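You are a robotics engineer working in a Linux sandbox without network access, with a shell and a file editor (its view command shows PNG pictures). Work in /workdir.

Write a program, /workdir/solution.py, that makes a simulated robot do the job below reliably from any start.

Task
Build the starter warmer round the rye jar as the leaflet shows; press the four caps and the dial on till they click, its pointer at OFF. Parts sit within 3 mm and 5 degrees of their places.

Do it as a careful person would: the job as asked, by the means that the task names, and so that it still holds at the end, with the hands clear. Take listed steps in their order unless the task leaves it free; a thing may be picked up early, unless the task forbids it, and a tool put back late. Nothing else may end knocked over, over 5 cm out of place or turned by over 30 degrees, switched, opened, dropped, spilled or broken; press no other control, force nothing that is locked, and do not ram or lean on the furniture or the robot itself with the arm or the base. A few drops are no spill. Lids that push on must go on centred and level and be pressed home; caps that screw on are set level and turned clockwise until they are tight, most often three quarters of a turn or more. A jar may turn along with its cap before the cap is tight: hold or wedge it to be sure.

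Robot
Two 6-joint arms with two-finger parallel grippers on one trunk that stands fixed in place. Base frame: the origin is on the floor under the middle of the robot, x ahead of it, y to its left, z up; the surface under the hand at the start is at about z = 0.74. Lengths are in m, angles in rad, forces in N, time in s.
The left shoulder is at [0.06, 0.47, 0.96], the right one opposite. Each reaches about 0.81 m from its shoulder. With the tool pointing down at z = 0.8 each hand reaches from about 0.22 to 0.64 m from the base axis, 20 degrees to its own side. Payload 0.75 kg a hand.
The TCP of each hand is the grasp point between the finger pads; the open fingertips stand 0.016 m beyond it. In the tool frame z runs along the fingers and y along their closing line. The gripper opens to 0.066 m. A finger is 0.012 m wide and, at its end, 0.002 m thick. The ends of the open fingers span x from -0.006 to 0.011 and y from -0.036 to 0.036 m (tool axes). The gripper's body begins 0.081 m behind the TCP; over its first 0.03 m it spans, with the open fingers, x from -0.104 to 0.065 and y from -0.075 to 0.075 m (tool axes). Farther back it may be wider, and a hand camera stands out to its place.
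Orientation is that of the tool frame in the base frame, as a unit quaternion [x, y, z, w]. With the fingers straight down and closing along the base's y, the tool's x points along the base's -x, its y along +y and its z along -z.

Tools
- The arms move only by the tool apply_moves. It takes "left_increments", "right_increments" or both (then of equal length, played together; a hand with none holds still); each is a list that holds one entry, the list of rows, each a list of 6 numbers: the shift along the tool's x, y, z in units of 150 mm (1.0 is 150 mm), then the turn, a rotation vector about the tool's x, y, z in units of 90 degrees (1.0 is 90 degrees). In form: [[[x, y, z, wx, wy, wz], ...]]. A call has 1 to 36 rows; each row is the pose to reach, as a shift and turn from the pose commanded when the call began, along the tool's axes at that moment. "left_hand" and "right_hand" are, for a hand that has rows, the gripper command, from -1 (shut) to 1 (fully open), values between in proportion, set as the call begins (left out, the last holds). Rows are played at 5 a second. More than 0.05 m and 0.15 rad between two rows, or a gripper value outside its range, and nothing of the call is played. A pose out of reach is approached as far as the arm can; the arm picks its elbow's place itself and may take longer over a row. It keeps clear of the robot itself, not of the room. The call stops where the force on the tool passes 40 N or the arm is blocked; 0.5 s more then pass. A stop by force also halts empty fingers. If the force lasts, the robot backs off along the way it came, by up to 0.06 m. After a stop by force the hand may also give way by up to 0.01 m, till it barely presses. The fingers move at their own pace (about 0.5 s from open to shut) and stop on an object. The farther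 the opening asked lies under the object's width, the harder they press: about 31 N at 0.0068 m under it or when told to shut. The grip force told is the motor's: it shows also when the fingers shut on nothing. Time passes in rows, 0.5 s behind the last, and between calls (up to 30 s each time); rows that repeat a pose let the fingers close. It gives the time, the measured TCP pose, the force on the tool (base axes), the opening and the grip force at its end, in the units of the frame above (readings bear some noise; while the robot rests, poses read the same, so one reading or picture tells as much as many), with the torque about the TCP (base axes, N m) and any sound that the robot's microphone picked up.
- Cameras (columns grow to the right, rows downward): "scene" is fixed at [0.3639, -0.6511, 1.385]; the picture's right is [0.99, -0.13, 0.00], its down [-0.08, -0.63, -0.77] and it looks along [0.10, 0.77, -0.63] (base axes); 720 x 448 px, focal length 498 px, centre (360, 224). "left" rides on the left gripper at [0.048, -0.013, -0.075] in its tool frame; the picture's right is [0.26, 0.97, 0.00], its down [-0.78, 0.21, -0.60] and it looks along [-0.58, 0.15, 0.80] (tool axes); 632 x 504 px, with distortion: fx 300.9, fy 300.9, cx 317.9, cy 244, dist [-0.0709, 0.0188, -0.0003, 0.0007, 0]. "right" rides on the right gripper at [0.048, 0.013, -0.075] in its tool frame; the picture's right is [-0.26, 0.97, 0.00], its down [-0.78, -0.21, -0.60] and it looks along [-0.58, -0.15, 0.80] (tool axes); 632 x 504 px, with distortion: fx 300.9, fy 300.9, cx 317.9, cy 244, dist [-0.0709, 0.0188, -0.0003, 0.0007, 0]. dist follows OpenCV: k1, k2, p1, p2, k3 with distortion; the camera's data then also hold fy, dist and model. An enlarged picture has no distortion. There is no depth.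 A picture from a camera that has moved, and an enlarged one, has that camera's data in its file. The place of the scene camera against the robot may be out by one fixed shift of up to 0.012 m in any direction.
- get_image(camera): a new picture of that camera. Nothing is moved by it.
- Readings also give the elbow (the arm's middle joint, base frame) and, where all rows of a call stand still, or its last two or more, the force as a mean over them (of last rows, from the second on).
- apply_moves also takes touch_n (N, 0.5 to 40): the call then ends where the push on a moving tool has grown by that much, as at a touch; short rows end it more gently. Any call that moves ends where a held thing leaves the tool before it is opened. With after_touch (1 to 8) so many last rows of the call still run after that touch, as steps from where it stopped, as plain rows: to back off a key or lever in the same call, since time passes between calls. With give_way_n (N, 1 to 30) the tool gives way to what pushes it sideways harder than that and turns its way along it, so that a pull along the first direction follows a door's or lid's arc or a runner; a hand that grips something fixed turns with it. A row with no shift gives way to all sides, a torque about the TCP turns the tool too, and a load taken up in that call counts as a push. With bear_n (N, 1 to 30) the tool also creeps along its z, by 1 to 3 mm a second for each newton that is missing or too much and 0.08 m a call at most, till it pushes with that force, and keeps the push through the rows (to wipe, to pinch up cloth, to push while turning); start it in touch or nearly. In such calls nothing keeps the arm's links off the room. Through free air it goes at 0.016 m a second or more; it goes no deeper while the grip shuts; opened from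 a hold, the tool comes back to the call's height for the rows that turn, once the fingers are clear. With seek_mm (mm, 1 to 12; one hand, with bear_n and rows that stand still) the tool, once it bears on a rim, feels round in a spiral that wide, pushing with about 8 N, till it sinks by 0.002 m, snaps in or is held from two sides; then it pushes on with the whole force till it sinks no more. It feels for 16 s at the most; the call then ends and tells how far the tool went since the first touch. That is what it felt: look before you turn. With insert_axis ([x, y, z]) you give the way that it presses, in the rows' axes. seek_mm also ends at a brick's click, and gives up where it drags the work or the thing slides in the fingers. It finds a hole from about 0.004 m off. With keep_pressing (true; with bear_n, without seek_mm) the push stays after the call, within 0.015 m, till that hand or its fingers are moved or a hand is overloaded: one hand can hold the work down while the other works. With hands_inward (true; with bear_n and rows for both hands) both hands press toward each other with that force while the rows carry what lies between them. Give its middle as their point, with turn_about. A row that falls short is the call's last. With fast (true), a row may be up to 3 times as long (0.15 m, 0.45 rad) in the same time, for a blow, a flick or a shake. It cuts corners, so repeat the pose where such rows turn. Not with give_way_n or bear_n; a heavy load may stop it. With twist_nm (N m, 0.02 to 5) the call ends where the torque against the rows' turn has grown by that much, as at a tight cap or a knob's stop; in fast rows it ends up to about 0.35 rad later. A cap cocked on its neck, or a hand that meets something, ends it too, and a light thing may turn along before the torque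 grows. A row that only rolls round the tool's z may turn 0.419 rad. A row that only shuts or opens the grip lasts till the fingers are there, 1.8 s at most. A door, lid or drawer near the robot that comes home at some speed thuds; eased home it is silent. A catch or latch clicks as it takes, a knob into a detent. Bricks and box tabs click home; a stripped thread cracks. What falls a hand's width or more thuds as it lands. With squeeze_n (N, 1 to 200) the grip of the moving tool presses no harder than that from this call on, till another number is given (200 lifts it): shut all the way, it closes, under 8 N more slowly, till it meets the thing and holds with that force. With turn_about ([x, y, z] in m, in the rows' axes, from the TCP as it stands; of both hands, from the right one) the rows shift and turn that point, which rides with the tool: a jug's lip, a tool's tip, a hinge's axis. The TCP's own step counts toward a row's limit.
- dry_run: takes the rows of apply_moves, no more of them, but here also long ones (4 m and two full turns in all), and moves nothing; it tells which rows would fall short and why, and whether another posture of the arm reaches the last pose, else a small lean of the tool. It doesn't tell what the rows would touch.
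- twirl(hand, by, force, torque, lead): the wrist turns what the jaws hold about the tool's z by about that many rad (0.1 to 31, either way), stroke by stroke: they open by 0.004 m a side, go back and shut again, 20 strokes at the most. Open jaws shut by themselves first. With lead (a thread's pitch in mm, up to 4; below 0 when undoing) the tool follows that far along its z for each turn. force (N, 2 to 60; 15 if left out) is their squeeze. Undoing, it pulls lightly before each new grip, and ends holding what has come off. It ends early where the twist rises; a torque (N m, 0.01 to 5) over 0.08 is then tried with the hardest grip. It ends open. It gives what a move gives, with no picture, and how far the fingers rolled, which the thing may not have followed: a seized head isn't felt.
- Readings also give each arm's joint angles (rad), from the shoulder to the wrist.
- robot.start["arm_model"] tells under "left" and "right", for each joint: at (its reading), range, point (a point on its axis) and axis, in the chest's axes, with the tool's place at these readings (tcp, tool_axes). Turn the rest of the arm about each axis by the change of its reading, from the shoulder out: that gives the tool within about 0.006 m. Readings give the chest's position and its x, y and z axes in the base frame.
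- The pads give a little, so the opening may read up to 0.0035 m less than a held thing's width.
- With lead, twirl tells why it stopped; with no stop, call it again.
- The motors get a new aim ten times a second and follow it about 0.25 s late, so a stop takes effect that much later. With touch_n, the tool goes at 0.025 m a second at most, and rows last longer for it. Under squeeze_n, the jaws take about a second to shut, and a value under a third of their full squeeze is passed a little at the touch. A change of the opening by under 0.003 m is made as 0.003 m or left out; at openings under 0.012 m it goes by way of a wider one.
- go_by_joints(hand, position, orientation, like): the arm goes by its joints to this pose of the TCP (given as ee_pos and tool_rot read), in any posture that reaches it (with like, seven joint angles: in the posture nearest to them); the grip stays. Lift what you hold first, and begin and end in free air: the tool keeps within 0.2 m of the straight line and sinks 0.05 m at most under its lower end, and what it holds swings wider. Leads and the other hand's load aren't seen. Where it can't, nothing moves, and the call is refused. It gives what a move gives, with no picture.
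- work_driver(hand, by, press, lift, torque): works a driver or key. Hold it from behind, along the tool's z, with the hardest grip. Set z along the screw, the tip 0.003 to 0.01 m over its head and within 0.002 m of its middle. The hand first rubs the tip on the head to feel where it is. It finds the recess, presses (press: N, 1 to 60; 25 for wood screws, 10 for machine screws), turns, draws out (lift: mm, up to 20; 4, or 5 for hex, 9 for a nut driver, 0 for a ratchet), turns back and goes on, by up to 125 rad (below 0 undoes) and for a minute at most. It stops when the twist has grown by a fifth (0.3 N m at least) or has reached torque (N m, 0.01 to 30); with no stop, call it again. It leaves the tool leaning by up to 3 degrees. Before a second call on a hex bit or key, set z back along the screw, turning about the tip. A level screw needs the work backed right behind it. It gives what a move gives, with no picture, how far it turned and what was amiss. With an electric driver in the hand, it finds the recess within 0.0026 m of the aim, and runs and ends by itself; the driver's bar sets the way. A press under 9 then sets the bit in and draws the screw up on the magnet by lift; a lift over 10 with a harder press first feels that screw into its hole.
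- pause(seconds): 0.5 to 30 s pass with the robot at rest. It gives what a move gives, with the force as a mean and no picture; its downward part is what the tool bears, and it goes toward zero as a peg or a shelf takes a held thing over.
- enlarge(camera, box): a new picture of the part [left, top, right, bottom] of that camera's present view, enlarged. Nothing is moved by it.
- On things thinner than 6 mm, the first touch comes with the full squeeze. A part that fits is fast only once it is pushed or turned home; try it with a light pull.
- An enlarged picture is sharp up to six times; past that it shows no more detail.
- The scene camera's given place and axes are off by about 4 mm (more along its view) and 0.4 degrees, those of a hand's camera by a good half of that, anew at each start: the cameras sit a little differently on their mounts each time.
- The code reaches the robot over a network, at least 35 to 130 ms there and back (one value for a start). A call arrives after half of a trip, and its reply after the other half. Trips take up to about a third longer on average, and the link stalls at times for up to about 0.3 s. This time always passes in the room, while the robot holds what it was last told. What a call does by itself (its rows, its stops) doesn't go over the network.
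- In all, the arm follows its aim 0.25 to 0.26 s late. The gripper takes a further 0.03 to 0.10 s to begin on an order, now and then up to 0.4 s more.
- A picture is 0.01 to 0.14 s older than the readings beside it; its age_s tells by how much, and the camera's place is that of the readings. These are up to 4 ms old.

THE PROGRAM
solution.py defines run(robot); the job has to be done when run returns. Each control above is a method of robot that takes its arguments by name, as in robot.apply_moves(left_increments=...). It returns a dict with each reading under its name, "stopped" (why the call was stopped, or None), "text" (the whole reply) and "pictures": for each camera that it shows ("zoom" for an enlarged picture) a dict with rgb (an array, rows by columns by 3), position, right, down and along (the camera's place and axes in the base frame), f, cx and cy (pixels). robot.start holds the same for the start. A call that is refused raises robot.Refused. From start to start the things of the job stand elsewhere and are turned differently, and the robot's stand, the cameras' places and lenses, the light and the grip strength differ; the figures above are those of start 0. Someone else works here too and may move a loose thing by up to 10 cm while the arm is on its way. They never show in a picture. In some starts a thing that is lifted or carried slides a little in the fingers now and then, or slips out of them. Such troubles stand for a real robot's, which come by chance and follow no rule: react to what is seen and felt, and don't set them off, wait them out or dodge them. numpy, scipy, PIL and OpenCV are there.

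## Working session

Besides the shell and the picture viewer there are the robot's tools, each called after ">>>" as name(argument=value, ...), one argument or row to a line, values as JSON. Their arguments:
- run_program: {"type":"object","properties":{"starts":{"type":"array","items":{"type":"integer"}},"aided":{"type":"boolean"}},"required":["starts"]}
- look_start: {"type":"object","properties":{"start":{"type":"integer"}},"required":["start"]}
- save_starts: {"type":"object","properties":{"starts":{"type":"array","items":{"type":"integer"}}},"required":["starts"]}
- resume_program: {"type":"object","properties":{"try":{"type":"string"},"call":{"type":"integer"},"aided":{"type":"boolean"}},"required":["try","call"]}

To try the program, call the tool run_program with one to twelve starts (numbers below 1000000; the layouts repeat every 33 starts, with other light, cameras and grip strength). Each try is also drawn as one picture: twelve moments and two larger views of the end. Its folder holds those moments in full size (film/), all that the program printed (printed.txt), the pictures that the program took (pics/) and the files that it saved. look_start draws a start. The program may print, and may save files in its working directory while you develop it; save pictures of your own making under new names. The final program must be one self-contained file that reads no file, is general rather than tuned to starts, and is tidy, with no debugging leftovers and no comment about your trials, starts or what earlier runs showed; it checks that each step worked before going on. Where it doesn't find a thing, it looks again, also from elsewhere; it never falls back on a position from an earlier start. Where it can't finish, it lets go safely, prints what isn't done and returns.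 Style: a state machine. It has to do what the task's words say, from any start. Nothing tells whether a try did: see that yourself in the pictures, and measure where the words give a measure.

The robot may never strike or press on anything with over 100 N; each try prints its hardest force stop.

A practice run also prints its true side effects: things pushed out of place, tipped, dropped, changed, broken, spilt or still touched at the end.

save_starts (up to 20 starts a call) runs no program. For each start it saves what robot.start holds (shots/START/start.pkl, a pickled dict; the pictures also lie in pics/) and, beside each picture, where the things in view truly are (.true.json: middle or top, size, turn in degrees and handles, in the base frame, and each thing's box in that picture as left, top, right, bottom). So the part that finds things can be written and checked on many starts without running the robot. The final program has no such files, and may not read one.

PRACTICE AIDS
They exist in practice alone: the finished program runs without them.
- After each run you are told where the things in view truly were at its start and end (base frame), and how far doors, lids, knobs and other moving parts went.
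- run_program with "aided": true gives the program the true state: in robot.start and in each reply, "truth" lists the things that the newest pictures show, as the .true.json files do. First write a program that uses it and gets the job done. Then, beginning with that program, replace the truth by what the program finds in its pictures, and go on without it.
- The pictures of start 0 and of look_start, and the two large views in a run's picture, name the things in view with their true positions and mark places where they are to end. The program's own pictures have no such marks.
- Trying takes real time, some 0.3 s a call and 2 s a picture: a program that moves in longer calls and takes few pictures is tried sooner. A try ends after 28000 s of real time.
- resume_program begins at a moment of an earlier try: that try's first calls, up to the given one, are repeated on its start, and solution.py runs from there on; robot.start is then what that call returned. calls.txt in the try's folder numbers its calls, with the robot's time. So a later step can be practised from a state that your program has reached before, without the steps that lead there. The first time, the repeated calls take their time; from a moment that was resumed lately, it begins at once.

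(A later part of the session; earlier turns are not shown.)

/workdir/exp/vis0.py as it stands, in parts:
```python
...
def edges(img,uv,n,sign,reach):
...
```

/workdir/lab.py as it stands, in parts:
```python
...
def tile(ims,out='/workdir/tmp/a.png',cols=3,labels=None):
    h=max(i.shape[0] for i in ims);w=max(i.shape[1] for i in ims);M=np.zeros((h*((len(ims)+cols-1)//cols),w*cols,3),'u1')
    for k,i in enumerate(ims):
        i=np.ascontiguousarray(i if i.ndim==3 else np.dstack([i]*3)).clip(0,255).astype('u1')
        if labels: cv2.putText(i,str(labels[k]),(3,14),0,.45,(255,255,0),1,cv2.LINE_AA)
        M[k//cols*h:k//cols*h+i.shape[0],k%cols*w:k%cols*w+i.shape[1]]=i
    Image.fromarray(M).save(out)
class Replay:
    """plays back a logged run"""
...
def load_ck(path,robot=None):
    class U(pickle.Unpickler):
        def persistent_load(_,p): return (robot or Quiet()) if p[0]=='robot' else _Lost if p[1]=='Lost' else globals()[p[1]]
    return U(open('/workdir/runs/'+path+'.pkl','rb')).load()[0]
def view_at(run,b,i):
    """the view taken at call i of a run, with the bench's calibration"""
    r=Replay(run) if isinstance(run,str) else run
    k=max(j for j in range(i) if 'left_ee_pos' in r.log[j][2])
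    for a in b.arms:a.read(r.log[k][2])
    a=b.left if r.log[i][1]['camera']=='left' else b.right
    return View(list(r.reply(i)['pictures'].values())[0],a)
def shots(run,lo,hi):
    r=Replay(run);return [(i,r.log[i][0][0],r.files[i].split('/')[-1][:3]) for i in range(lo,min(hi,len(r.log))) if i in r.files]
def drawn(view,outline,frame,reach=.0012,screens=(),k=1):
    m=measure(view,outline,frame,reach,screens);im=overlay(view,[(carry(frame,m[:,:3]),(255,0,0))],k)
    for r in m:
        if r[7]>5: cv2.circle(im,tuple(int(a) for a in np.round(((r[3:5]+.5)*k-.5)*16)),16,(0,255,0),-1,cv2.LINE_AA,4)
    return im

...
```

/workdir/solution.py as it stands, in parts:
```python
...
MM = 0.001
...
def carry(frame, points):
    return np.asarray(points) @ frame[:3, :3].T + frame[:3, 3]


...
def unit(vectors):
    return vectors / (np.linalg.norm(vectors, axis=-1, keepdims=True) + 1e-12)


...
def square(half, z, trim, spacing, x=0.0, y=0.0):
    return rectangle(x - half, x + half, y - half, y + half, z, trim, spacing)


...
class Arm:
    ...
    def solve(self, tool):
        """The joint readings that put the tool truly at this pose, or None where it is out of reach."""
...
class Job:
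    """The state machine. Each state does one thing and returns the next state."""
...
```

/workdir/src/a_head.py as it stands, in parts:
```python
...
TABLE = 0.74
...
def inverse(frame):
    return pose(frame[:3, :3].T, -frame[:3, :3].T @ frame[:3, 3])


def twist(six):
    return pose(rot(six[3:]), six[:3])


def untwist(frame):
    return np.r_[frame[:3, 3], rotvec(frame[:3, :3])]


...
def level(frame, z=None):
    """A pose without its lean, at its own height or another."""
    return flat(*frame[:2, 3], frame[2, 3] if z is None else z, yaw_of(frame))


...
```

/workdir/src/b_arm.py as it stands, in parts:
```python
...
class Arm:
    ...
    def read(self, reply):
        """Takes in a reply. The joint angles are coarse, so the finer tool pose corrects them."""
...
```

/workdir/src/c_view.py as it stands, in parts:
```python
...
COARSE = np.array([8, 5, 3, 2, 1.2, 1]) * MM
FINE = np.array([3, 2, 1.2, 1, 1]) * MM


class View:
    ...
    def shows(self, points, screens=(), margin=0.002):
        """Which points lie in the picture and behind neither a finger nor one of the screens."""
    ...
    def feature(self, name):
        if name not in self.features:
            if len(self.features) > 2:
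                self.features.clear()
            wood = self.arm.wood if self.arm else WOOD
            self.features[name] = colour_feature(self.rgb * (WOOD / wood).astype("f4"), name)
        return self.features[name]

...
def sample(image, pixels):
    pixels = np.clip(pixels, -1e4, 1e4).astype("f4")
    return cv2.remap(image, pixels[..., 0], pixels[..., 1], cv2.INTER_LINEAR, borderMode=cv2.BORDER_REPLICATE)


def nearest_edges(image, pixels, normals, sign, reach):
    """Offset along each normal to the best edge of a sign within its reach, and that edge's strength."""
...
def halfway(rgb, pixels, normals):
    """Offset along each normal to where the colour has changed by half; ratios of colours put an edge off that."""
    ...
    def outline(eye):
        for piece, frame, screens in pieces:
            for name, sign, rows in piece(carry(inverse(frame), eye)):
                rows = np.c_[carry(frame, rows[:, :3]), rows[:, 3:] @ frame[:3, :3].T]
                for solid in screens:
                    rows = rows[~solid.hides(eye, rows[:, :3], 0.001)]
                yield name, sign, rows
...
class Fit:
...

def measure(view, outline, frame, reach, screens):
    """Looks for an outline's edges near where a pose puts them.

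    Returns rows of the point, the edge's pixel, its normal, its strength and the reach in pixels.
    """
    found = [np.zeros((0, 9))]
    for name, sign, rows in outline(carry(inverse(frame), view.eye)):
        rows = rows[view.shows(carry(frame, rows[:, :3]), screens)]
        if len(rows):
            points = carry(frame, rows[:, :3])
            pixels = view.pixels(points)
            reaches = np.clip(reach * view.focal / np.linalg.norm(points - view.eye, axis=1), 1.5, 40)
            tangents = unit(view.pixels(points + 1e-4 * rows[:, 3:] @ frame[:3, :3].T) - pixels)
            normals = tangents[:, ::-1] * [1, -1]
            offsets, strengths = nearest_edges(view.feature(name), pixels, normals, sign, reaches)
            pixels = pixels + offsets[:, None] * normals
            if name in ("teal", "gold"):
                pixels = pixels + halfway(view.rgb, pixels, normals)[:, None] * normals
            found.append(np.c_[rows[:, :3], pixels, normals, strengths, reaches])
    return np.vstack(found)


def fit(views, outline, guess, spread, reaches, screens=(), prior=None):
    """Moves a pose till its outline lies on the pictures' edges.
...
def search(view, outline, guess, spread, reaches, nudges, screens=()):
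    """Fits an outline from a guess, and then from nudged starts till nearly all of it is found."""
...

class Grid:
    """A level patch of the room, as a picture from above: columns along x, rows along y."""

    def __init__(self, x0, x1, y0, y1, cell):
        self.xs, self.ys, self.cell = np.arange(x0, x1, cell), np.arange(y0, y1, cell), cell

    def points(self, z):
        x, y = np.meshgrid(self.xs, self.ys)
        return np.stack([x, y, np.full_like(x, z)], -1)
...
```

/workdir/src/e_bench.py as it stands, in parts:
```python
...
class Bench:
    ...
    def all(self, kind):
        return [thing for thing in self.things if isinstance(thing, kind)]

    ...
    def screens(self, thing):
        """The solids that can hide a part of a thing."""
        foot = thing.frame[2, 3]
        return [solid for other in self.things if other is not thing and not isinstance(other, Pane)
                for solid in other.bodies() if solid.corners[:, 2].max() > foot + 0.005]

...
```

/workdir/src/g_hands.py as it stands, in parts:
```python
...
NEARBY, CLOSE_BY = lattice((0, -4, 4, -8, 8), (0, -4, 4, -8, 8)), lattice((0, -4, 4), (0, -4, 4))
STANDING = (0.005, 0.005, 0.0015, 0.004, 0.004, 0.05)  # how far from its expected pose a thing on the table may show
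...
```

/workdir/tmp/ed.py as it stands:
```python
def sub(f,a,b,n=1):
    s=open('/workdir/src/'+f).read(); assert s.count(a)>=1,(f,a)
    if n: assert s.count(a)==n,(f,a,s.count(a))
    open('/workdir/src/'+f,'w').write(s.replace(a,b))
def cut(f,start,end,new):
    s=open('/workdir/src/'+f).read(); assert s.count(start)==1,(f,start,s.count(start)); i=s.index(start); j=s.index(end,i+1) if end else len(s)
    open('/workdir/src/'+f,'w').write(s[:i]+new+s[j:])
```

```bash
cd /workdir && cat exp/checks.py; for s in 3 7 10 11; do awk '/^(pick|reseat|push)/{k=$2} /^   check/{gsub(/[\[\]]/," "); printf "%s(%s,%s,%s|%s,%s %s) ",k,$2,$3,$4,$5,$7,$8} END{print ""}' runs/029_start$s/trace.txt; done; grep -B9 "Setback" runs/029_start3/trace.txt runs/029_start10/trace.txt runs/029_start11/trace.txt -h | grep -vE "hold|^   base"| cut -c1-300
```

```text
import sys,re,glob,collections,numpy as np
np.set_printoptions(precision=1,suppress=True,linewidth=200)
rows=collections.defaultdict(list)
for f in sorted(glob.glob('/workdir/runs/%s*/trace.txt'%sys.argv[1])):
    kind=None
    for l in open(f):
        m=re.match(r'(pick|reseat) (.*?) (left|right) tilt (\S+) cost (\S+)',l)
        if m: kind=m[2];info=(f.split('/')[-2][4:].replace('start',''),m[3][0],m[4]);seeks=0;downs=0
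        if l.startswith('   seek'):seeks+=1
        if l.startswith('   down'):downs+=1
        m=re.match(r'   check \[(.*?)\] (\S+) (\S+)',l)
        if m: rows[kind].append((info,seeks,downs,np.array(m[1].split(),float),m[2]))
for k,v in rows.items():
    if len(sys.argv)>2 and k not in sys.argv[2:]:continue
    E=np.array([r[3] for r in v]);print(k,len(v),'mean',E.mean(0),'max',abs(E).max(0),'seeks',sum(r[1] for r in v),'downs',sum(r[2] for r in v))
    if len(sys.argv)>2:
        for r in v:print('  ',*r)
dial(-0.1,-0.1,0.5|1.9,15.3 0.99) heat(0.,0.4,-0.5|1.5,0. 0.92) jar(0.5,0.1,-0.|0.7,0. 0.89) post(0.3,-0.4,-1.5|0.2,3.2 0.89) post(0.3,-0.3,-2.|0.2,14.2 0.88) post(0.2,0.2,-1.3|0.2,3. 0.92) post(-0.,0.1,-1.3|2.,0.8 0.94) pane(-0.,-0.,-0.7|3.5,-3.5 1.0) pane(-0.,0.3,-2.2|1.3,-7.7 0.95) pane(0.,0.,-1.1|0.6,4.8 1.0) pane(0.,0.2,-0.2|2.7,-1.4 0.97) top(-2.3,-1.,-2.2|14.8,5.5 0.86) top(0.,-0.2,-1.3|22.8,3.7 0.85) lid(-0.5,0.8,1.|6.6,14.7 1.0) 
dial(-0.3,0.4,0.7|2.,15.1 0.93) heat(0.3,-0.1,-0.6|2.3,0. 0.69) jar(0.1,-0.1,-0.5|0.9,0. 0.85) post(0.1,-0.8,-3.2|1.8,10.2 0.85) post(0.4,-0.5,-2.9|0.7,-2.1 0.61) post(0.3,-0.,-2.5|0.9,4.9 0.9) post(0.5,-1.,-3.|0.6,7.3 0.97) pane(-0.,-0.9,-1.3|1.3,-0.4 0.85) pane(-0.5,-0.4,2.8|1.2,-3.5 0.75) pane(0.,0.3,-1.|1.3,3. 0.9) pane(-0.2,0.1,2.6|1.3,11. 0.92) top(-0.8,-0.3,-0.7|14.4,9.7 0.89) lid(0.1,-0.1,1.|4.2,1.8 1.0) 
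dial(-0.7,-0.,0.8|0.3,-17.7 0.95) heat(0.3,-0.2,-0.6|0.7,0. 0.74) jar(0.4,-0.7,-1.5|0.4,0. 0.7) post(-0.3,0.3,-2.2|0.9,0.6 0.99) post(-0.3,0.,-2.|0.2,6.6 0.94) post(0.1,-0.6,-1.8|0.9,12.1 0.97) post(0.1,-0.1,-2.2|0.7,-1.9 0.93) pane(-1.1,-0.6,2.3|1.3,5.8 0.79) pane(-0.3,-1.1,3.3|1.1,-6.9 0.67) pane(-0.,-0.5,-0.6|1.9,-5.6 0.97) pane(0.,0.4,-0.3|1.9,-2.9 1.0) pane(-0.,-0.3,-0.3|1.1,0.3 0.95) top(2.4,0.7,-1.7|16.2,3.3 0.79) top(0.1,-0.5,-2.1|19.5,1.7 0.81) cap(-1.1,-0.7,-0.3|1.2,0. 1.0) lid(-0.9,-0.8,0.9|1.1,0. 1.0) 
dial(-0.8,-0.1,1.|2.5,5.8 0.95) heat(-0.1,0.1,-0.5|1.9,0. 0.75) jar(-0.2,0.5,-0.6|0.7,0. 0.85) post(0.4,-0.3,-1.9|1.3,2.5 0.94) post(0.4,-0.3,-1.9|0.9,-6.3 0.93) post(0.1,0.,-1.7|1.4,2.5 0.97) post(-0.1,0.6,-2.7|0.8,2.7 0.96) pane(0.,-0.4,-0.4|0.9,-1.5 1.0) pane(0.,-0.3,-0.5|0.5,-4.8 1.0) pane(-0.,0.4,-0.1|0.5,-2. 1.0) pane(-0.,0.3,-0.3|0.3,-2.1 0.95) top(-0.9,-0.8,-1.4|2.3,-3.2 0.86) lid(0.3,-0.1,0.9|4.4,6.5 1.0) 
   grip [-2.2  0.6 -0.2  5.7  3.3 -4. ] 21.1
   glide -0.2,1.5,26/1 -0.3,1.2,24/1 -1.1,0.1,19/0 -1.1,-0.0,19/1 -0.2,0.3,19/2 0.0,0.2,17/0 -0.1,0.3,15/3 -0.3,0.2,14/0 -0.1,0.4,11/1 0.2,0.2,8/1 0.2,-0.4,4/1 0.6,0.6,4/2 0.4,0.1,1/3 0.5,0.4,1/4 0.9,0.6,-0/5
   down -2.1 [0.2 2.7 4.8]
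   check [-2.3 -1.  -2.2 14.8 -0.   5.5] 0.86 120
Setback: the top frame does not sit right.
--
   grip [-0.3  0.2  0.4  2.9 -0.5  6.1] 1.8
   glide -1.1,-0.8,104/2 -1.3,-0.0,101/1 -0.9,0.3,101/-0 -0.8,0.3,101/-0 -0.7,0.3,101/-1 -0.0,0.2,101/-2 0.3,-0.1,101/0 1.4,-0.8,100/2 0.3,0.5,97/3 0.3,0.5,97/0 0.5,-0.5,96/2 0.3,-0.3,94/3 0.2,-0.4,92/1 0.2,-0.3,88/1 0.2,-0.3,85/2 0.4,-0.4,82/3 0.2,-0.2,78/1 0.1,-0.2,74/2 0.5,-0.2,70/2 0.4,-0.6,67/2
   down -1.2 [ 1.5 -1.   9.3]
   check [-0.3 -1.1  3.3  1.1  0.  -6.9] 0.67 33
Setback: the pane does not sit right.
--
   grip [ 0.7 -0.8 -0.5  0.8 14.7 -5.3] 21.0
   glide -0.3,0.2,27/1 -0.5,0.2,24/1 -0.9,0.2,22/2 -0.0,-0.3,21/2 0.2,0.6,21/1 0.6,0.7,19/2 -0.4,-1.0,16/-0 -0.1,-0.6,15/0 0.3,-0.3,14/1 0.2,-0.2,13/1 0.4,0.4,8/2 0.2,-0.4,5/2 0.4,0.2,4/2 0.0,-0.0,2/3 0.1,-0.5,0/4
   down -1.7 [1.1 3.1 4.3]
   check [ 2.4  0.7 -1.7 16.2  0.   3.3] 0.79 110
Setback: the top frame does not sit right.
--
   check [-0.1  0.6 -2.7  0.8  0.   2.7] 0.96 67
@537 672s choose
pick pane left tilt -10 cost 1.1 [0.424 0.236] -> [0.353 0.011] -80
   sight pane rack [-0.2  2.1 -2.1  2.9 -0.   9.3] 0.52 61
   sight pane [-0.  -0.  -2.1  4.7  0.   2.7] 0.84 43
   glide -0.7,-2.7,11/2 -0.3,-0.8,9/1 -0.3,0.1,8/2 -0.6,0.3,6/2 -0.2,0.3,4/1 -0.3,0.2,2/1 0.2,-0.1,1/1 0.1,-0.2,-0/2
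   sight pane rack [ 4.4 -0.3 -2.3  2.9 -0.2  2.3] 0.63 70
   sight pane [ 0.5 -0.  -2.1  5.   0.7 -0.2] 0.88 42
Setback: the fingers are not round the middle of the pane.
```

```bash
cd /workdir && cat > exp/t_v2.py <<'E'
exec(open('/workdir/lab.py').read())
ims=[];lab=[]
run='029_start11'
r=Replay(run);job,_=load_ck(run+'/ck_537');b=job.bench;rack=b.all(PaneRack)[0]
p=min(b.all(Pane),key=lambda t:np.hypot(*(t.frame[:2,3]-(.424,.236))))
R=rack.frame
for i,k,_ in shots(run,538,566)[:4]:
    v=view_at(r,b,i)
    g=search(v,rack.outline,R,STANDING,COARSE[1:],NEARBY,b.screens(rack));e=untwist(inverse(rack.frame)@g.frame)*1e3;R=level(g.frame,TABLE)
    ims.append(drawn(v,rack.outline,g.frame,screens=b.screens(rack)));lab.append('%d %s %.2f'%(i,e.round(1),g.support))
tile(ims[:6],labels=lab,cols=2)
E
python3 exp/t_v2.py
```

```text
(no output)
```

View /workdir/tmp/a.png

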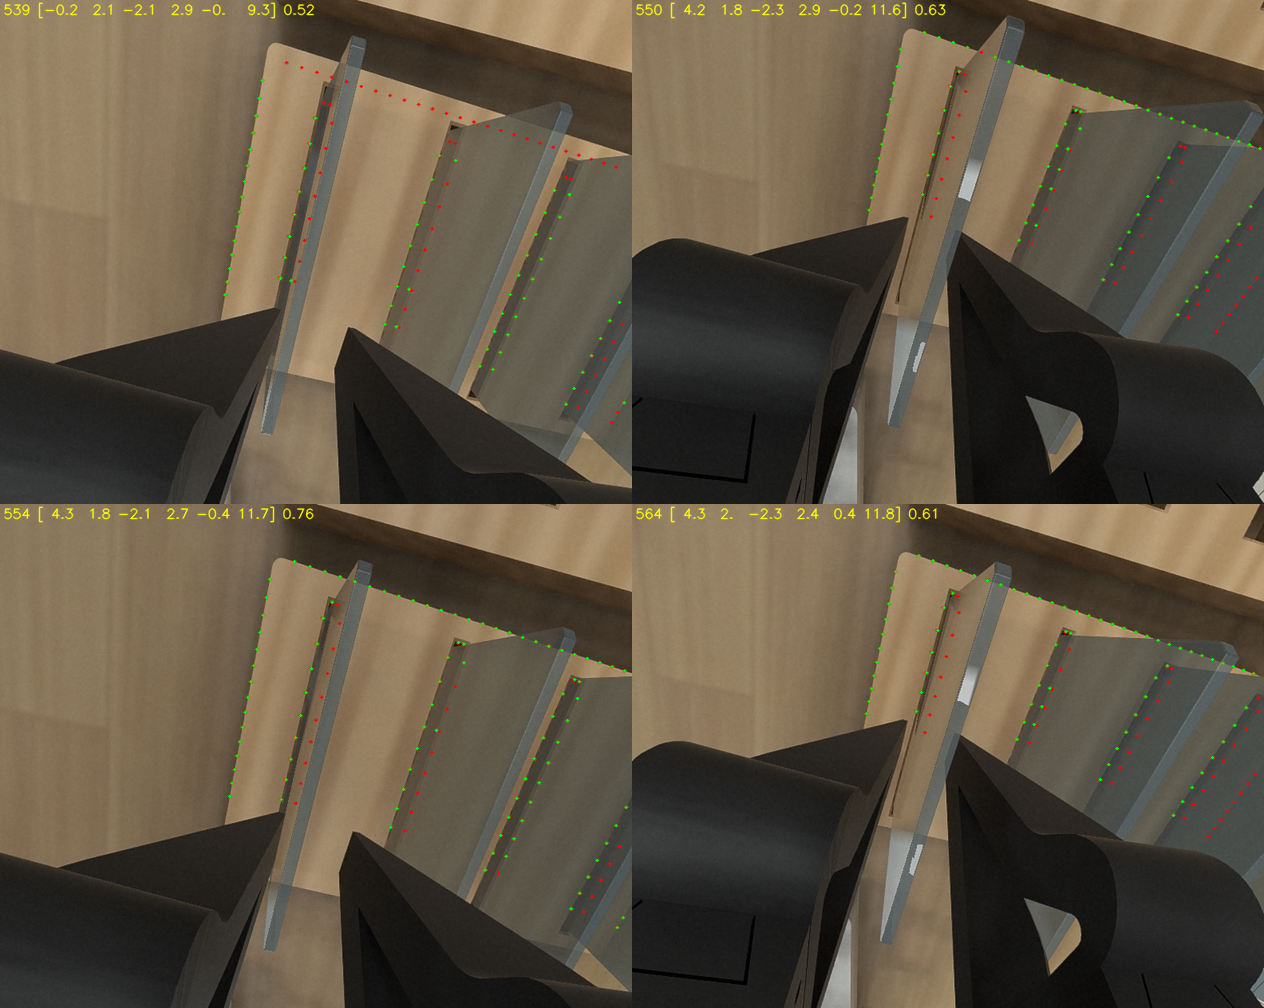

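```bash
cd /workdir && cat > exp/t_v3.py <<'E'
exec(open('/workdir/lab.py').read())
run='029_start11'
r=Replay(run);job,_=load_ck(run+'/ck_537');b=job.bench;rack=b.all(PaneRack)[0]
v=view_at(r,b,539);R=rack.frame
for n in sorted(NEARBY,key=np.linalg.norm)[:13]:
    g=fit([v],rack.outline,R@twist(n),STANDING,FINE,b.screens(rack),prior=R)
    print(n[:2]*1e3,(untwist(inverse(R)@g.frame)*1e3).round(1),g.count,g.sought)
g=fit([v],rack.outline,R@twist(np.array([4.2,1.8,-2,0,0,11])/1e3),STANDING,FINE,b.screens(rack),prior=R);print((untwist(inverse(R)@g.frame)*1e3).round(1),g.count,g.sought)
m=measure(v,rack.outline,g.frame,.001,b.screens(rack));print(m[m[:,0]>.054][:,[1,7,8]].round(3).T)
E
python3 exp/t_v3.py
```

```text
[0. 0.] [-0.4  1.8  1.2 -0.4  0.2 10.7] 23 114
[ 0. -4.] [ -0.9  -3.6   0.6  -0.4   0.2 -19.6] 6 113
[0. 4.] [ 1.1  3.7 -0.1  0.5 -0.1 10.3] 23 119
[-4.  0.] [-3.7  1.7  0.7 -0.3  0.3 12.1] 23 110
[4. 0.] [ 3.7  1.8  1.8 -0.2  0.1 11.3] 54 115
[-4. -4.] [-4.9 -3.5  2.  -0.8  0.2 -2. ] 9 105
[-4.  4.] [-3.8  3.6 -0.2  0.3 -0.3 12.8] 22 114
[ 4. -4.] [ 3.9 -4.1  0.7 -0.4  0.4 11.5] 33 114
[4. 4.] [ 4.   3.7 -0.1  0.5 -0.1 11.5] 47 120
[ 0. -8.] [ 0.3 -7.8 -1.   0.9 -0.2  0.9] 0 110
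[0. 8.] [-0.5  7.8  0.6  0.5 -0.1 14.7] 3 119
[-8.  0.] [-8.   1.6  1.7 -0.9  0.1 11.4] 25 108
[8. 0.] [ 8.2  2.1 -2.   2.6  0.4  9.4] 67 123
[ 4.4  2.1 -2.1  2.6 -0.8 11.3] 92 121
[[-0.038 -0.033 -0.028 -0.023 -0.018 -0.013 -0.008 -0.003  0.003  0.008  0.013  0.018  0.023  0.028  0.033  0.038  0.043  0.048  0.053  0.058  0.063  0.068  0.073  0.078  0.083]
 [70.696 65.645 66.741 64.319 53.918 15.307 11.748 10.97  11.138 33.438 61.352 59.849 67.098 53.913 55.124 68.429 66.191 61.546 61.737 67.559 16.235 60.847 65.201 70.475 61.878]
 [ 2.168  2.191  2.214  2.237  2.259  2.281  2.302  2.322  2.342  2.361  2.379  2.396  2.412  2.426  2.44   2.452  2.463  2.472  2.481  2.487  2.492  2.496  2.497  2.498  2.496]]
```

```bash
cd /workdir && ls runs/029_start11 | grep -v ck_; cp solution.py tmp/sol029.py; python3 - <<'E'
exec(open('/workdir/tmp/ed.py').read())
cut('c_view.py','def measure(view','class Grid:','''def traced(view, outline, frame, screens):
    """Yields feature, sign, points, pixels, normals and pixels a metre for each piece of an outline that a view shows."""
    for name, sign, rows in outline(carry(inverse(frame), view.eye)):
        rows = rows[view.shows(carry(frame, rows[:, :3]), screens)]
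        if len(rows):
            points = carry(frame, rows[:, :3])
            pixels = view.pixels(points)
            tangents = unit(view.pixels(points + 1e-4 * rows[:, 3:] @ frame[:3, :3].T) - pixels)
            yield name, sign, rows[:, :3], pixels, tangents[:, ::-1] * [1, -1], view.focal / np.linalg.norm(points - view.eye, axis=1)


def drift(view, frame, points):
    """How the pixels of some points of a frame move with each of its six twists."""
    seen = carry(frame, points)
    shifts = np.stack([(view.pixels(seen + 1e-5 * axis) - view.pixels(seen)) / 1e-5 for axis in frame[:3, :3].T], -1)
    return np.concatenate([shifts, np.cross(points[:, None], shifts)], -1)


def measure(view, outline, frame, reach, screens):
    """Looks for an outline's edges near where a pose puts them.

    Returns rows of the point, the edge's pixel, its normal, its strength and the reach in pixels.
    """
    found = [np.zeros((0, 9))]
    for name, sign, points, pixels, normals, scales in traced(view, outline, frame, screens):
        reaches = np.clip(reach * scales, 1.5, 40)
        offsets, strengths = nearest_edges(view.feature(name), pixels, normals, sign, reaches)
        pixels = pixels + offsets[:, None] * normals
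        if name in ("teal", "gold"):
            pixels = pixels + halfway(view.rgb, pixels, normals)[:, None] * normals
        found.append(np.c_[points, pixels, normals, strengths, reaches])
    return np.vstack(found)


def fit(views, outline, guess, spread, reaches, screens=(), prior=None):
    """Moves a pose till its outline lies on the pictures' edges.

    spread is how far the pose may lie from the prior (by default the guess), along and about its own
    axes; reaches are the search distances of the passes, in metres.
    """
    frame, prior = guess, guess if prior is None else prior
    stiffness = np.diag(1 / np.square(spread))
    for reach in reaches:
        marks = [(view, measure(view, outline, frame, reach, screens)) for view in views]
        for _ in range(4):
            information, pull, count, total = np.zeros((6, 6)), np.zeros(6), 0, 0
            for view, rows in marks:
                total += len(rows)
                rows = rows[rows[:, 7] > 1.5]
                normals, pixels = rows[:, 5:7], rows[:, 8]
                miss = ((view.pixels(carry(frame, rows[:, :3])) - rows[:, 3:5]) * normals).sum(1)
                slope = np.einsum("ni,nij->nj", normals, drift(view, frame, rows[:, :3]))
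                weight = 1 / (1 + (miss / (0.3 * pixels)) ** 2) ** 2 / (0.7 + 0.15 * pixels) ** 2
                information += slope.T @ (slope * weight[:, None])
                pull += slope.T @ (weight * miss)
                count += int(((abs(miss) < 0.4 * pixels) & (rows[:, 7] > 5)).sum())
            pull += stiffness @ untwist(inverse(prior) @ frame)
            frame = frame @ twist(-np.linalg.solve(information + stiffness, pull))
    return Fit(frame, count / max(total, 1), count, total, information)


def promising(view, outline, guess, spread, screens):
    """Yields some well distinct twists of a pose, out of very many, that put its outline on the picture's edges."""
    twists, votes, offsets = SCATTER * spread, -0.15 * (SCATTER ** 2).sum(1), []
    for name, sign, points, pixels, normals, scales in traced(view, outline, guess, screens):
        blur = max(0.0004 * scales.mean(), 0.8)
        image, across = cv2.GaussianBlur(view.feature(name), (0, 0), blur), 1.5 * blur * normals[:, None]
        moves = twists @ drift(view, guess, points).transpose(0, 2, 1)
        step = sample(image, pixels[:, None] + moves + across) - sample(image, pixels[:, None] + moves - across)
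        votes += np.clip((step * sign if sign else np.linalg.norm(step, axis=-1)) / 15, 0, 1).sum(0)
        offsets.append((moves @ (normals / scales[:, None])[..., None])[::3, :, 0])
    for _ in range(5 * bool(offsets)):
        best = votes.argmax()
        yield twists[best]
        votes[np.mean(np.square(np.vstack(offsets).T - np.vstack(offsets)[:, best]), 1) < MM ** 2] = -np.inf


def search(view, outline, guess, spread, screens=()):
    """Fits an outline from a guess and, unless nearly all of it is found there, from other promising poses."""
    first = best = fit([view], outline, guess, spread, FINE, screens)
    for start in promising(view, outline, guess, spread, screens):
        if best.support > 0.9:
            break
        found = fit([view], outline, guess @ twist(start), spread, FINE[1:], screens, prior=guess)
        if found.count > max(best.count, 1.1 * first.count + 2):
            best = found
    return best


''')
sub('c_view.py','''FINE = np.array([3, 2, 1.2, 1, 1]) * MM
''','''FINE = np.array([3, 2, 1.2, 1, 1]) * MM
SCATTER = np.random.default_rng(0).normal(0, 1.4, (12000, 6))  # the twists tried on a pose, in units of its spread
''')
E
cat > exp/t_cmp.py <<'E'
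"""replays a run with its own code and compares the present search with the one used there"""
exec(open('/workdir/lab.py').read())
import types,inspect,io,contextlib
run=sys.argv[2]
old=types.ModuleType('old');sys.modules['old']=old;exec(compile(open(sys.argv[1]).read(),'old','exec'),old.__dict__)
old.print=lambda *a,**k:None
r=Replay(run);r.note=lambda *a:None;r.state=lambda *a:None
osearch=old.search;T=[0,0];data=[]
def both(view,outline,guess,spread,reaches,nudges,screens=()):
    t0=time.time();a=osearch(view,outline,guess,spread,reaches,nudges,screens);t1=time.time()
    f=inspect.stack()[1];L=f.frame.f_locals;who=f.function+':'+(L.get('thing') or L.get('part') or L.get('without')).name+('/rack' if L.get('rack') is not None and outline==L['rack'].outline else '')
    rows=list(outline(carry(inverse(guess),view.eye)))
    b=search(view,outline,guess,spread,screens);T[0]+=t1-t0;T[1]+=time.time()-t1
    P=np.vstack([x[2][:,:3] for x in rows]);d=np.linalg.norm(carry(a.frame,P)-carry(b.frame,P),axis=1).mean()*1e3
    if d>1.2 and not who.endswith(('jar','plate','cap')) or abs(a.count-b.count)>.15*a.count+2: print(run[4:],r.i,who,'%.1f'%d,(untwist(inverse(guess)@a.frame)*1e3).round(1),a.count,'->',(untwist(inverse(guess)@b.frame)*1e3).round(1),b.count,'/',b.sought,flush=True)
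    data.append(1)
    return a
old.search=both
job=old.Job(r)
try: job.run(job.calibrate)
except EOFError as e: print(e)
print(run,r.i,len(r.log),len(data),np.round(T))
E
(python3 exp/t_cmp.py tmp/sol029.py 029_start11 > tmp/c1.txt 2>&1; python3 exp/t_cmp.py tmp/sol029.py 029_start7 >> tmp/c1.txt 2>&1) & (python3 exp/t_cmp.py tmp/sol029.py 029_start10 > tmp/c2.txt 2>&1;python3 exp/t_cmp.py tmp/sol029.py 029_start3 >> tmp/c2.txt 2>&1); wait; cat tmp/c1.txt tmp/c2.txt | sed 's/  */ /g' | cut -c1-170
```

```text
calls.txt
film
film.png
log.pkl
pics
printed.txt
solution.py
trace.txt
Traceback (most recent call last):
 File "/workdir/exp/t_cmp.py", line 2, in <module>
 exec(open('/workdir/lab.py').read())
 ~~~~^^^^^^^^^^^^^^^^^^^^^^^^^^^^^^^^
 File "<string>", line 3, in <module>
 File "/workdir/src/d_parts.py", line 220, in <module>
 class Post(Thing):
 File "/workdir/src/d_parts.py", line 228, in Post
 crown, stance, leans = 0.117, (0.0003, 0.0003, 0.001, 0.03, 0.03, 0.03), lattice(roll=(0, -30, 30), pitch=(0, -30, 30))
 ^^^^^^^
NameError: name 'lattice' is not defined
Traceback (most recent call last):
 File "/workdir/exp/t_cmp.py", line 2, in <module>
 exec(open('/workdir/lab.py').read())
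 ~~~~^^^^^^^^^^^^^^^^^^^^^^^^^^^^^^^^
 File "<string>", line 3, in <module>
 File "/workdir/src/d_parts.py", line 220, in <module>
 class Post(Thing):
 File "/workdir/src/d_parts.py", line 228, in Post
 crown, stance, leans = 0.117, (0.0003, 0.0003, 0.001, 0.03, 0.03, 0.03), lattice(roll=(0, -30, 30), pitch=(0, -30, 30))
 ^^^^^^^
NameError: name 'lattice' is not defined
Traceback (most recent call last):
 File "/workdir/exp/t_cmp.py", line 2, in <module>
 exec(open('/workdir/lab.py').read())
 ~~~~^^^^^^^^^^^^^^^^^^^^^^^^^^^^^^^^
 File "<string>", line 3, in <module>
 File "/workdir/src/d_parts.py", line 220, in <module>
 class Post(Thing):
 File "/workdir/src/d_parts.py", line 228, in Post
 crown, stance, leans = 0.117, (0.0003, 0.0003, 0.001, 0.03, 0.03, 0.03), lattice(roll=(0, -30, 30), pitch=(0, -30, 30))
 ^^^^^^^
NameError: name 'lattice' is not defined
Traceback (most recent call last):
 File "/workdir/exp/t_cmp.py", line 2, in <module>
 exec(open('/workdir/lab.py').read())
 ~~~~^^^^^^^^^^^^^^^^^^^^^^^^^^^^^^^^
 File "<string>", line 3, in <module>
 File "/workdir/src/d_parts.py", line 220, in <module>
 class Post(Thing):
 File "/workdir/src/d_parts.py", line 228, in Post
 crown, stance, leans = 0.117, (0.0003, 0.0003, 0.001, 0.03, 0.03, 0.03), lattice(roll=(0, -30, 30), pitch=(0, -30, 30))
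 ^^^^^^^
NameError: name 'lattice' is not defined
```

```bash
cd /workdir && wc -l src/*.py && cat src/c_view.py
```

```text
   202 src/a_head.py
   273 src/b_arm.py
   304 src/c_view.py
   334 src/d_parts.py
   293 src/e_bench.py
   304 src/f_plan.py
   220 src/g_hands.py
   237 src/h_job.py
  2167 total


# ---------------------------------------------------------------- pictures

WOOD = np.array([180.0, 151.0, 114.0])
# Ranges of the logarithms of red to green, of green, and of blue to green, all against the table's wood.
COLOURS = {"wood": ((-0.07, 0.08), (-0.5, 0.5), (-0.11, 0.11)),
           "white": ((-0.28, -0.07), (0.15, 2), (0.14, 0.42)),
           "steel": ((-0.28, -0.08), (-0.3, 0.5), (0.16, 0.42)),
           "black": ((-0.3, 0.1), (-4, -0.33), (0.05, 0.5)),
           "teal": ((-4, -0.3), (-4, 0.35), (0.02, 0.45)),
           "gold": ((-0.16, 0.22), (-0.9, 1), (-4, -0.28)),
           "orange": ((0.2, 4), (-1.2, 0.5), (-4, 0.05))}
# How far from an outline its edges are sought, pass by pass.
COARSE = np.array([8, 5, 3, 2, 1.2, 1]) * MM
FINE = np.array([3, 2, 1.2, 1, 1]) * MM
SCATTER = np.random.default_rng(0).normal(0, 1.4, (12000, 6))  # the twists tried on a pose, in units of its spread


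class View:
    """A picture with the pose of its camera. Its features are per-pixel measures of colour."""

    def __init__(self, picture, arm=None):
        self.rgb = np.asarray(picture["rgb"])
        self.size = np.array(self.rgb.shape[1::-1])
        self.focal, self.centre = picture["f"], np.array([picture["cx"], picture["cy"]])
        self.distortion = picture.get("dist")
        axes = np.stack([picture["right"], picture["down"], picture["along"]], 1)
        self.told = pose(rot(rotvec(axes)), picture["position"])
        self.arm, self.features = arm, {}
        if arm:
            self.joints, self.opening = arm.joints, arm.opening
        self.place()

    def place(self):
        """Sets the camera's pose by what is now known of its arm."""
        self.frame, self.fingers = self.told, []
        if self.arm:
            self.tool = self.arm.tool_at(self.joints)
            self.frame = self.tool @ self.arm.mount
            self.fingers = [Solid(finger(sign, self.opening)).at(self.tool) for sign in (-1, 1)]
        self.eye = self.frame[:3, 3]

    def pixels(self, points):
        seen = (points - self.eye) @ self.frame[:3, :3]
        depth = np.maximum(seen[..., 2], 1e-3)
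        x, y = seen[..., 0] / depth, seen[..., 1] / depth
        if self.distortion is not None:
            k1, k2, p1, p2, k3 = self.distortion
            r2 = np.minimum(x * x + y * y, 4)
            gain = 1 + r2 * (k1 + r2 * (k2 + r2 * k3))
            x, y = x * gain + 2 * p1 * x * y + p2 * (r2 + 2 * x * x), y * gain + p1 * (r2 + 2 * y * y) + 2 * p2 * x * y
        return np.stack([x, y], -1) * self.focal + self.centre

    def shows(self, points, screens=(), margin=0.002):
        """Which points lie in the picture and behind neither a finger nor one of the screens."""
        pixels = self.pixels(points)
        shown = ((pixels > 3) & (pixels < self.size - 4)).all(-1)
        for solid in self.fingers:
            shown &= ~solid.hides(self.eye, points, margin)
        for solid in screens:
            shown &= ~solid.hides(self.eye, points, 0.001)
        return shown

    def shade(self, solids, margin):
        """The part of the picture that some solids cover, widened by so many pixels."""
        image = np.zeros(self.rgb.shape[:2], "u1")
        for solid in solids:
            ahead = solid.corners[(solid.corners - self.eye) @ self.frame[:3, 2] > 0.02]
            if len(ahead):
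                cv2.fillConvexPoly(image, cv2.convexHull(self.pixels(ahead).astype("i4")), 1)
        return cv2.dilate(image, np.ones((2 * margin + 1, 2 * margin + 1), "u1"))

    def feature(self, name):
        if name not in self.features:
            if len(self.features) > 2:
                self.features.clear()
            wood = self.arm.wood if self.arm else WOOD
            self.features[name] = colour_feature(self.rgb * (WOOD / wood).astype("f4"), name)
        return self.features[name]

    def mask(self, colour):
        """Where the picture shows one of the colours, from 0 to 1."""
        logs = np.log(cv2.GaussianBlur(self.rgb.astype("f4"), (0, 0), 0.8) + 3) - np.log(self.arm.wood + 3).astype("f4")
        logs[..., ::2] -= logs[..., 1:2]
        low, high = np.array(COLOURS[colour], "f4").T
        return np.clip(np.minimum(logs - low, high - logs).min(-1) / 0.04 + 0.5, 0, 1)


def colour_feature(rgb, name):
    red, green, blue = cv2.split(rgb)
    if name == "teal":
        return 150 * np.log((green + 25) / (red + 25))
    if name == "gold":
        return 150 * np.log((green + 25) / (blue + 25))
    if name == "glass":
        return 100 * np.log(cv2.merge([(blue + 25) ** 2 / (red + 25) ** 2, green + 25]))
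    return {"red": red, "blue": blue}[name]


def sample(image, pixels):
    pixels = np.clip(pixels, -1e4, 1e4).astype("f4")
    return cv2.remap(image, pixels[..., 0], pixels[..., 1], cv2.INTER_LINEAR, borderMode=cv2.BORDER_REPLICATE)


def nearest_edges(image, pixels, normals, sign, reach):
    """Offset along each normal to the best edge of a sign within its reach, and that edge's strength."""
    steps = np.arange(-np.ceil(reach.max()) - 2, np.ceil(reach.max()) + 2.01, 0.5)
    across = pixels[:, None] + steps[None, :, None] * normals[:, None]
    along = (normals[:, ::-1] * [-1, 1])[:, None]
    profile = sum(sample(image, across + k * along) for k in (-1.5, -0.5, 0.5, 1.5)) / 4
    slope = (profile[:, 4:] - profile[:, :-4] + profile[:, 3:-1] - profile[:, 1:-3]) / 3
    slope = slope * sign if sign else np.linalg.norm(slope, axis=-1)
    inner, steps = slope[:, 1:-1], steps[3:-3]
    share = steps / reach[:, None]
    merit = np.where((inner >= slope[:, :-2]) & (inner > slope[:, 2:]) & (abs(share) < 1.2), inner, 0) * np.exp(-0.5 * share ** 2)
    best, rows = merit.argmax(1), np.arange(len(pixels))
    before, peak, after = (slope[rows, best + k] for k in range(3))
    finer = np.clip(0.5 * (before - after) / np.minimum(before - 2 * peak + after, -1e-6), -1, 1)
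    return steps[best] + 0.5 * finer, np.where(merit.max(1) > 0, peak, 0)


def halfway(rgb, pixels, normals):
    """Offset along each normal to where the colour has changed by half; ratios of colours put an edge off that."""
    steps = np.linspace(-2.5, 2.5, 11)
    across = pixels[:, None] + steps[None, :, None] * normals[:, None]
    along = (normals[:, ::-1] * [-1, 1])[:, None]
    profile = sum(sample(rgb, across + k * along).astype(float) for k in (-1.5, -0.5, 0.5, 1.5))
    change = profile[:, -1:] - profile[:, :1]
    share = np.clip(((profile - profile[:, :1]) * change).sum(-1) / ((change ** 2).sum(-1) + 1), 0, 1)
    return 2.75 - 0.5 * share.sum(1)


# An outline is a list of (feature, sign, rows of point and tangent). With sign 1 the feature is
# higher on the tangent's left as the camera sees it, with -1 lower; with 0 it just differs.

def joined(*pieces):
    """One outline from triples of an outline, the pose at which it stands and the solids that may hide it."""
    def outline(eye):
        for piece, frame, screens in pieces:
            for name, sign, rows in piece(carry(inverse(frame), eye)):
                rows = np.c_[carry(frame, rows[:, :3]), rows[:, 3:] @ frame[:3, :3].T]
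                for solid in screens:
                    rows = rows[~solid.hides(eye, rows[:, :3], 0.001)]
                yield name, sign, rows
    return outline


def above(outline, height):
    return lambda eye: [(name, sign, rows[rows[:, 2] >= height]) for name, sign, rows in outline(eye)]


@dataclass
class Fit:
    frame: np.ndarray
    support: float  # the share of the outline in view that was found in the pictures
    count: int  # how many outline points were found
    sought: int  # and how many were in view
    information: np.ndarray


def traced(view, outline, frame, screens):
    """Yields feature, sign, points, pixels, normals and pixels a metre for each piece of an outline that a view shows."""
    for name, sign, rows in outline(carry(inverse(frame), view.eye)):
        rows = rows[view.shows(carry(frame, rows[:, :3]), screens)]
        if len(rows):
            points = carry(frame, rows[:, :3])
            pixels = view.pixels(points)
            tangents = unit(view.pixels(points + 1e-4 * rows[:, 3:] @ frame[:3, :3].T) - pixels)
            yield name, sign, rows[:, :3], pixels, tangents[:, ::-1] * [1, -1], view.focal / np.linalg.norm(points - view.eye, axis=1)


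def drift(view, frame, points):
    """How the pixels of some points of a frame move with each of its six twists."""
    seen = carry(frame, points)
    shifts = np.stack([(view.pixels(seen + 1e-5 * axis) - view.pixels(seen)) / 1e-5 for axis in frame[:3, :3].T], -1)
    return np.concatenate([shifts, np.cross(points[:, None], shifts)], -1)


def measure(view, outline, frame, reach, screens):
    """Looks for an outline's edges near where a pose puts them.

    Returns rows of the point, the edge's pixel, its normal, its strength and the reach in pixels.
    """
    found = [np.zeros((0, 9))]
    for name, sign, points, pixels, normals, scales in traced(view, outline, frame, screens):
        reaches = np.clip(reach * scales, 1.5, 40)
        offsets, strengths = nearest_edges(view.feature(name), pixels, normals, sign, reaches)
        pixels = pixels + offsets[:, None] * normals
        if name in ("teal", "gold"):
            pixels = pixels + halfway(view.rgb, pixels, normals)[:, None] * normals
        found.append(np.c_[points, pixels, normals, strengths, reaches])
    return np.vstack(found)


def fit(views, outline, guess, spread, reaches, screens=(), prior=None):
    """Moves a pose till its outline lies on the pictures' edges.

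    spread is how far the pose may lie from the prior (by default the guess), along and about its own
    axes; reaches are the search distances of the passes, in metres.
    """
    frame, prior = guess, guess if prior is None else prior
    stiffness = np.diag(1 / np.square(spread))
    for reach in reaches:
        marks = [(view, measure(view, outline, frame, reach, screens)) for view in views]
        for _ in range(4):
            information, pull, count, total = np.zeros((6, 6)), np.zeros(6), 0, 0
            for view, rows in marks:
                total += len(rows)
                rows = rows[rows[:, 7] > 1.5]
                normals, pixels = rows[:, 5:7], rows[:, 8]
                miss = ((view.pixels(carry(frame, rows[:, :3])) - rows[:, 3:5]) * normals).sum(1)
                slope = np.einsum("ni,nij->nj", normals, drift(view, frame, rows[:, :3]))
                weight = 1 / (1 + (miss / (0.3 * pixels)) ** 2) ** 2 / (0.7 + 0.15 * pixels) ** 2
                information += slope.T @ (slope * weight[:, None])
                pull += slope.T @ (weight * miss)
                count += int(((abs(miss) < 0.4 * pixels) & (rows[:, 7] > 5)).sum())
            pull += stiffness @ untwist(inverse(prior) @ frame)
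            frame = frame @ twist(-np.linalg.solve(information + stiffness, pull))
    return Fit(frame, count / max(total, 1), count, total, information)


def promising(view, outline, guess, spread, screens):
    """Yields some well distinct twists of a pose, out of very many, that put its outline on the picture's edges."""
    twists, votes, offsets = SCATTER * spread, -0.15 * (SCATTER ** 2).sum(1), []
    for name, sign, points, pixels, normals, scales in traced(view, outline, guess, screens):
        blur = max(0.0004 * scales.mean(), 0.8)
        image, across = cv2.GaussianBlur(view.feature(name), (0, 0), blur), 1.5 * blur * normals[:, None]
        moves = twists @ drift(view, guess, points).transpose(0, 2, 1)
        step = sample(image, pixels[:, None] + moves + across) - sample(image, pixels[:, None] + moves - across)
        votes += np.clip((step * sign if sign else np.linalg.norm(step, axis=-1)) / 15, 0, 1).sum(0)
        offsets.append((moves @ (normals / scales[:, None])[..., None])[::3, :, 0])
    for _ in range(5 * bool(offsets)):
        best = votes.argmax()
        yield twists[best]
        votes[np.mean(np.square(np.vstack(offsets).T - np.vstack(offsets)[:, best]), 1) < MM ** 2] = -np.inf


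def search(view, outline, guess, spread, screens=()):
    """Fits an outline from a guess and, unless nearly all of it is found there, from other promising poses."""
    first = best = fit([view], outline, guess, spread, FINE, screens)
    for start in promising(view, outline, guess, spread, screens):
        if best.support > 0.9:
            break
        found = fit([view], outline, guess @ twist(start), spread, FINE[1:], screens, prior=guess)
        if found.count > max(best.count, 1.1 * first.count + 2):
            best = found
    return best


class Grid:
    """A level patch of the room, as a picture from above: columns along x, rows along y."""

    def __init__(self, x0, x1, y0, y1, cell):
        self.xs, self.ys, self.cell = np.arange(x0, x1, cell), np.arange(y0, y1, cell), cell

    def points(self, z):
        x, y = np.meshgrid(self.xs, self.ys)
        return np.stack([x, y, np.full_like(x, z)], -1)

    def seen(self, view, image, z):
        """What a view's image shows at each cell at height z, and where it shows anything."""
        points = self.points(z)
        shown = view.shows(points[::3, ::3], margin=0.004).repeat(3, 0).repeat(3, 1)
        return sample(image, view.pixels(points)), shown[:len(self.ys), :len(self.xs)]

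    def cells(self, points):
        return np.round((points[..., :2] - (self.xs[0], self.ys[0])) / self.cell).astype(int)

    def covered(self, solid):
        """The cells that lie under a solid."""
        mask = np.zeros((len(self.ys), len(self.xs)), "u1")
        return cv2.fillConvexPoly(mask, cv2.convexHull(self.cells(solid.corners).astype("i4")), 1) > 0

    def stencil(self, half, yaw=0.0):
        """The x and y of a square of cells, in axes turned by yaw."""
        steps = np.arange(-int(half / self.cell), int(half / self.cell) + 1) * self.cell
        x, y = np.meshgrid(steps, steps)
        return x * np.cos(yaw) + y * np.sin(yaw), y * np.cos(yaw) - x * np.sin(yaw)

    def peaks(self, score, count, distance):
        """The highest cells of a score, each at least so far from the others, as (score, row, column)."""
        score, found = score.copy(), []
        for _ in range(count):
            row, column = np.unravel_index(score.argmax(), score.shape)
            found.append((score[row, column], row, column))
            cv2.circle(score, (int(column), int(row)), int(distance / self.cell), -1e9, -1)
        return found


def spread_over(image, stencil):
    return cv2.filter2D(image.astype("f4"), -1, stencil.astype("f4"), borderType=cv2.BORDER_CONSTANT)


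def likeness(image, shown, pattern, area):
    """Normalised correlation of a pattern over its area with the shown part of an image."""
    shown = shown.astype("f4")
    image = (image - image.mean()) / (image.std() + 1e-6) * shown
    cells = spread_over(shown, area) + 1e-3
    sum_image, sum_pattern = spread_over(image, area), spread_over(shown, pattern * area)
    both = spread_over(image, pattern * area) - sum_image * sum_pattern / cells
    own = spread_over(image * image, area) - sum_image ** 2 / cells
    other = spread_over(shown, pattern ** 2 * area) - sum_pattern ** 2 / cells
    return np.where(cells > 0.6 * area.sum(), both / np.sqrt(np.maximum(own * other, 1)), 0)
```

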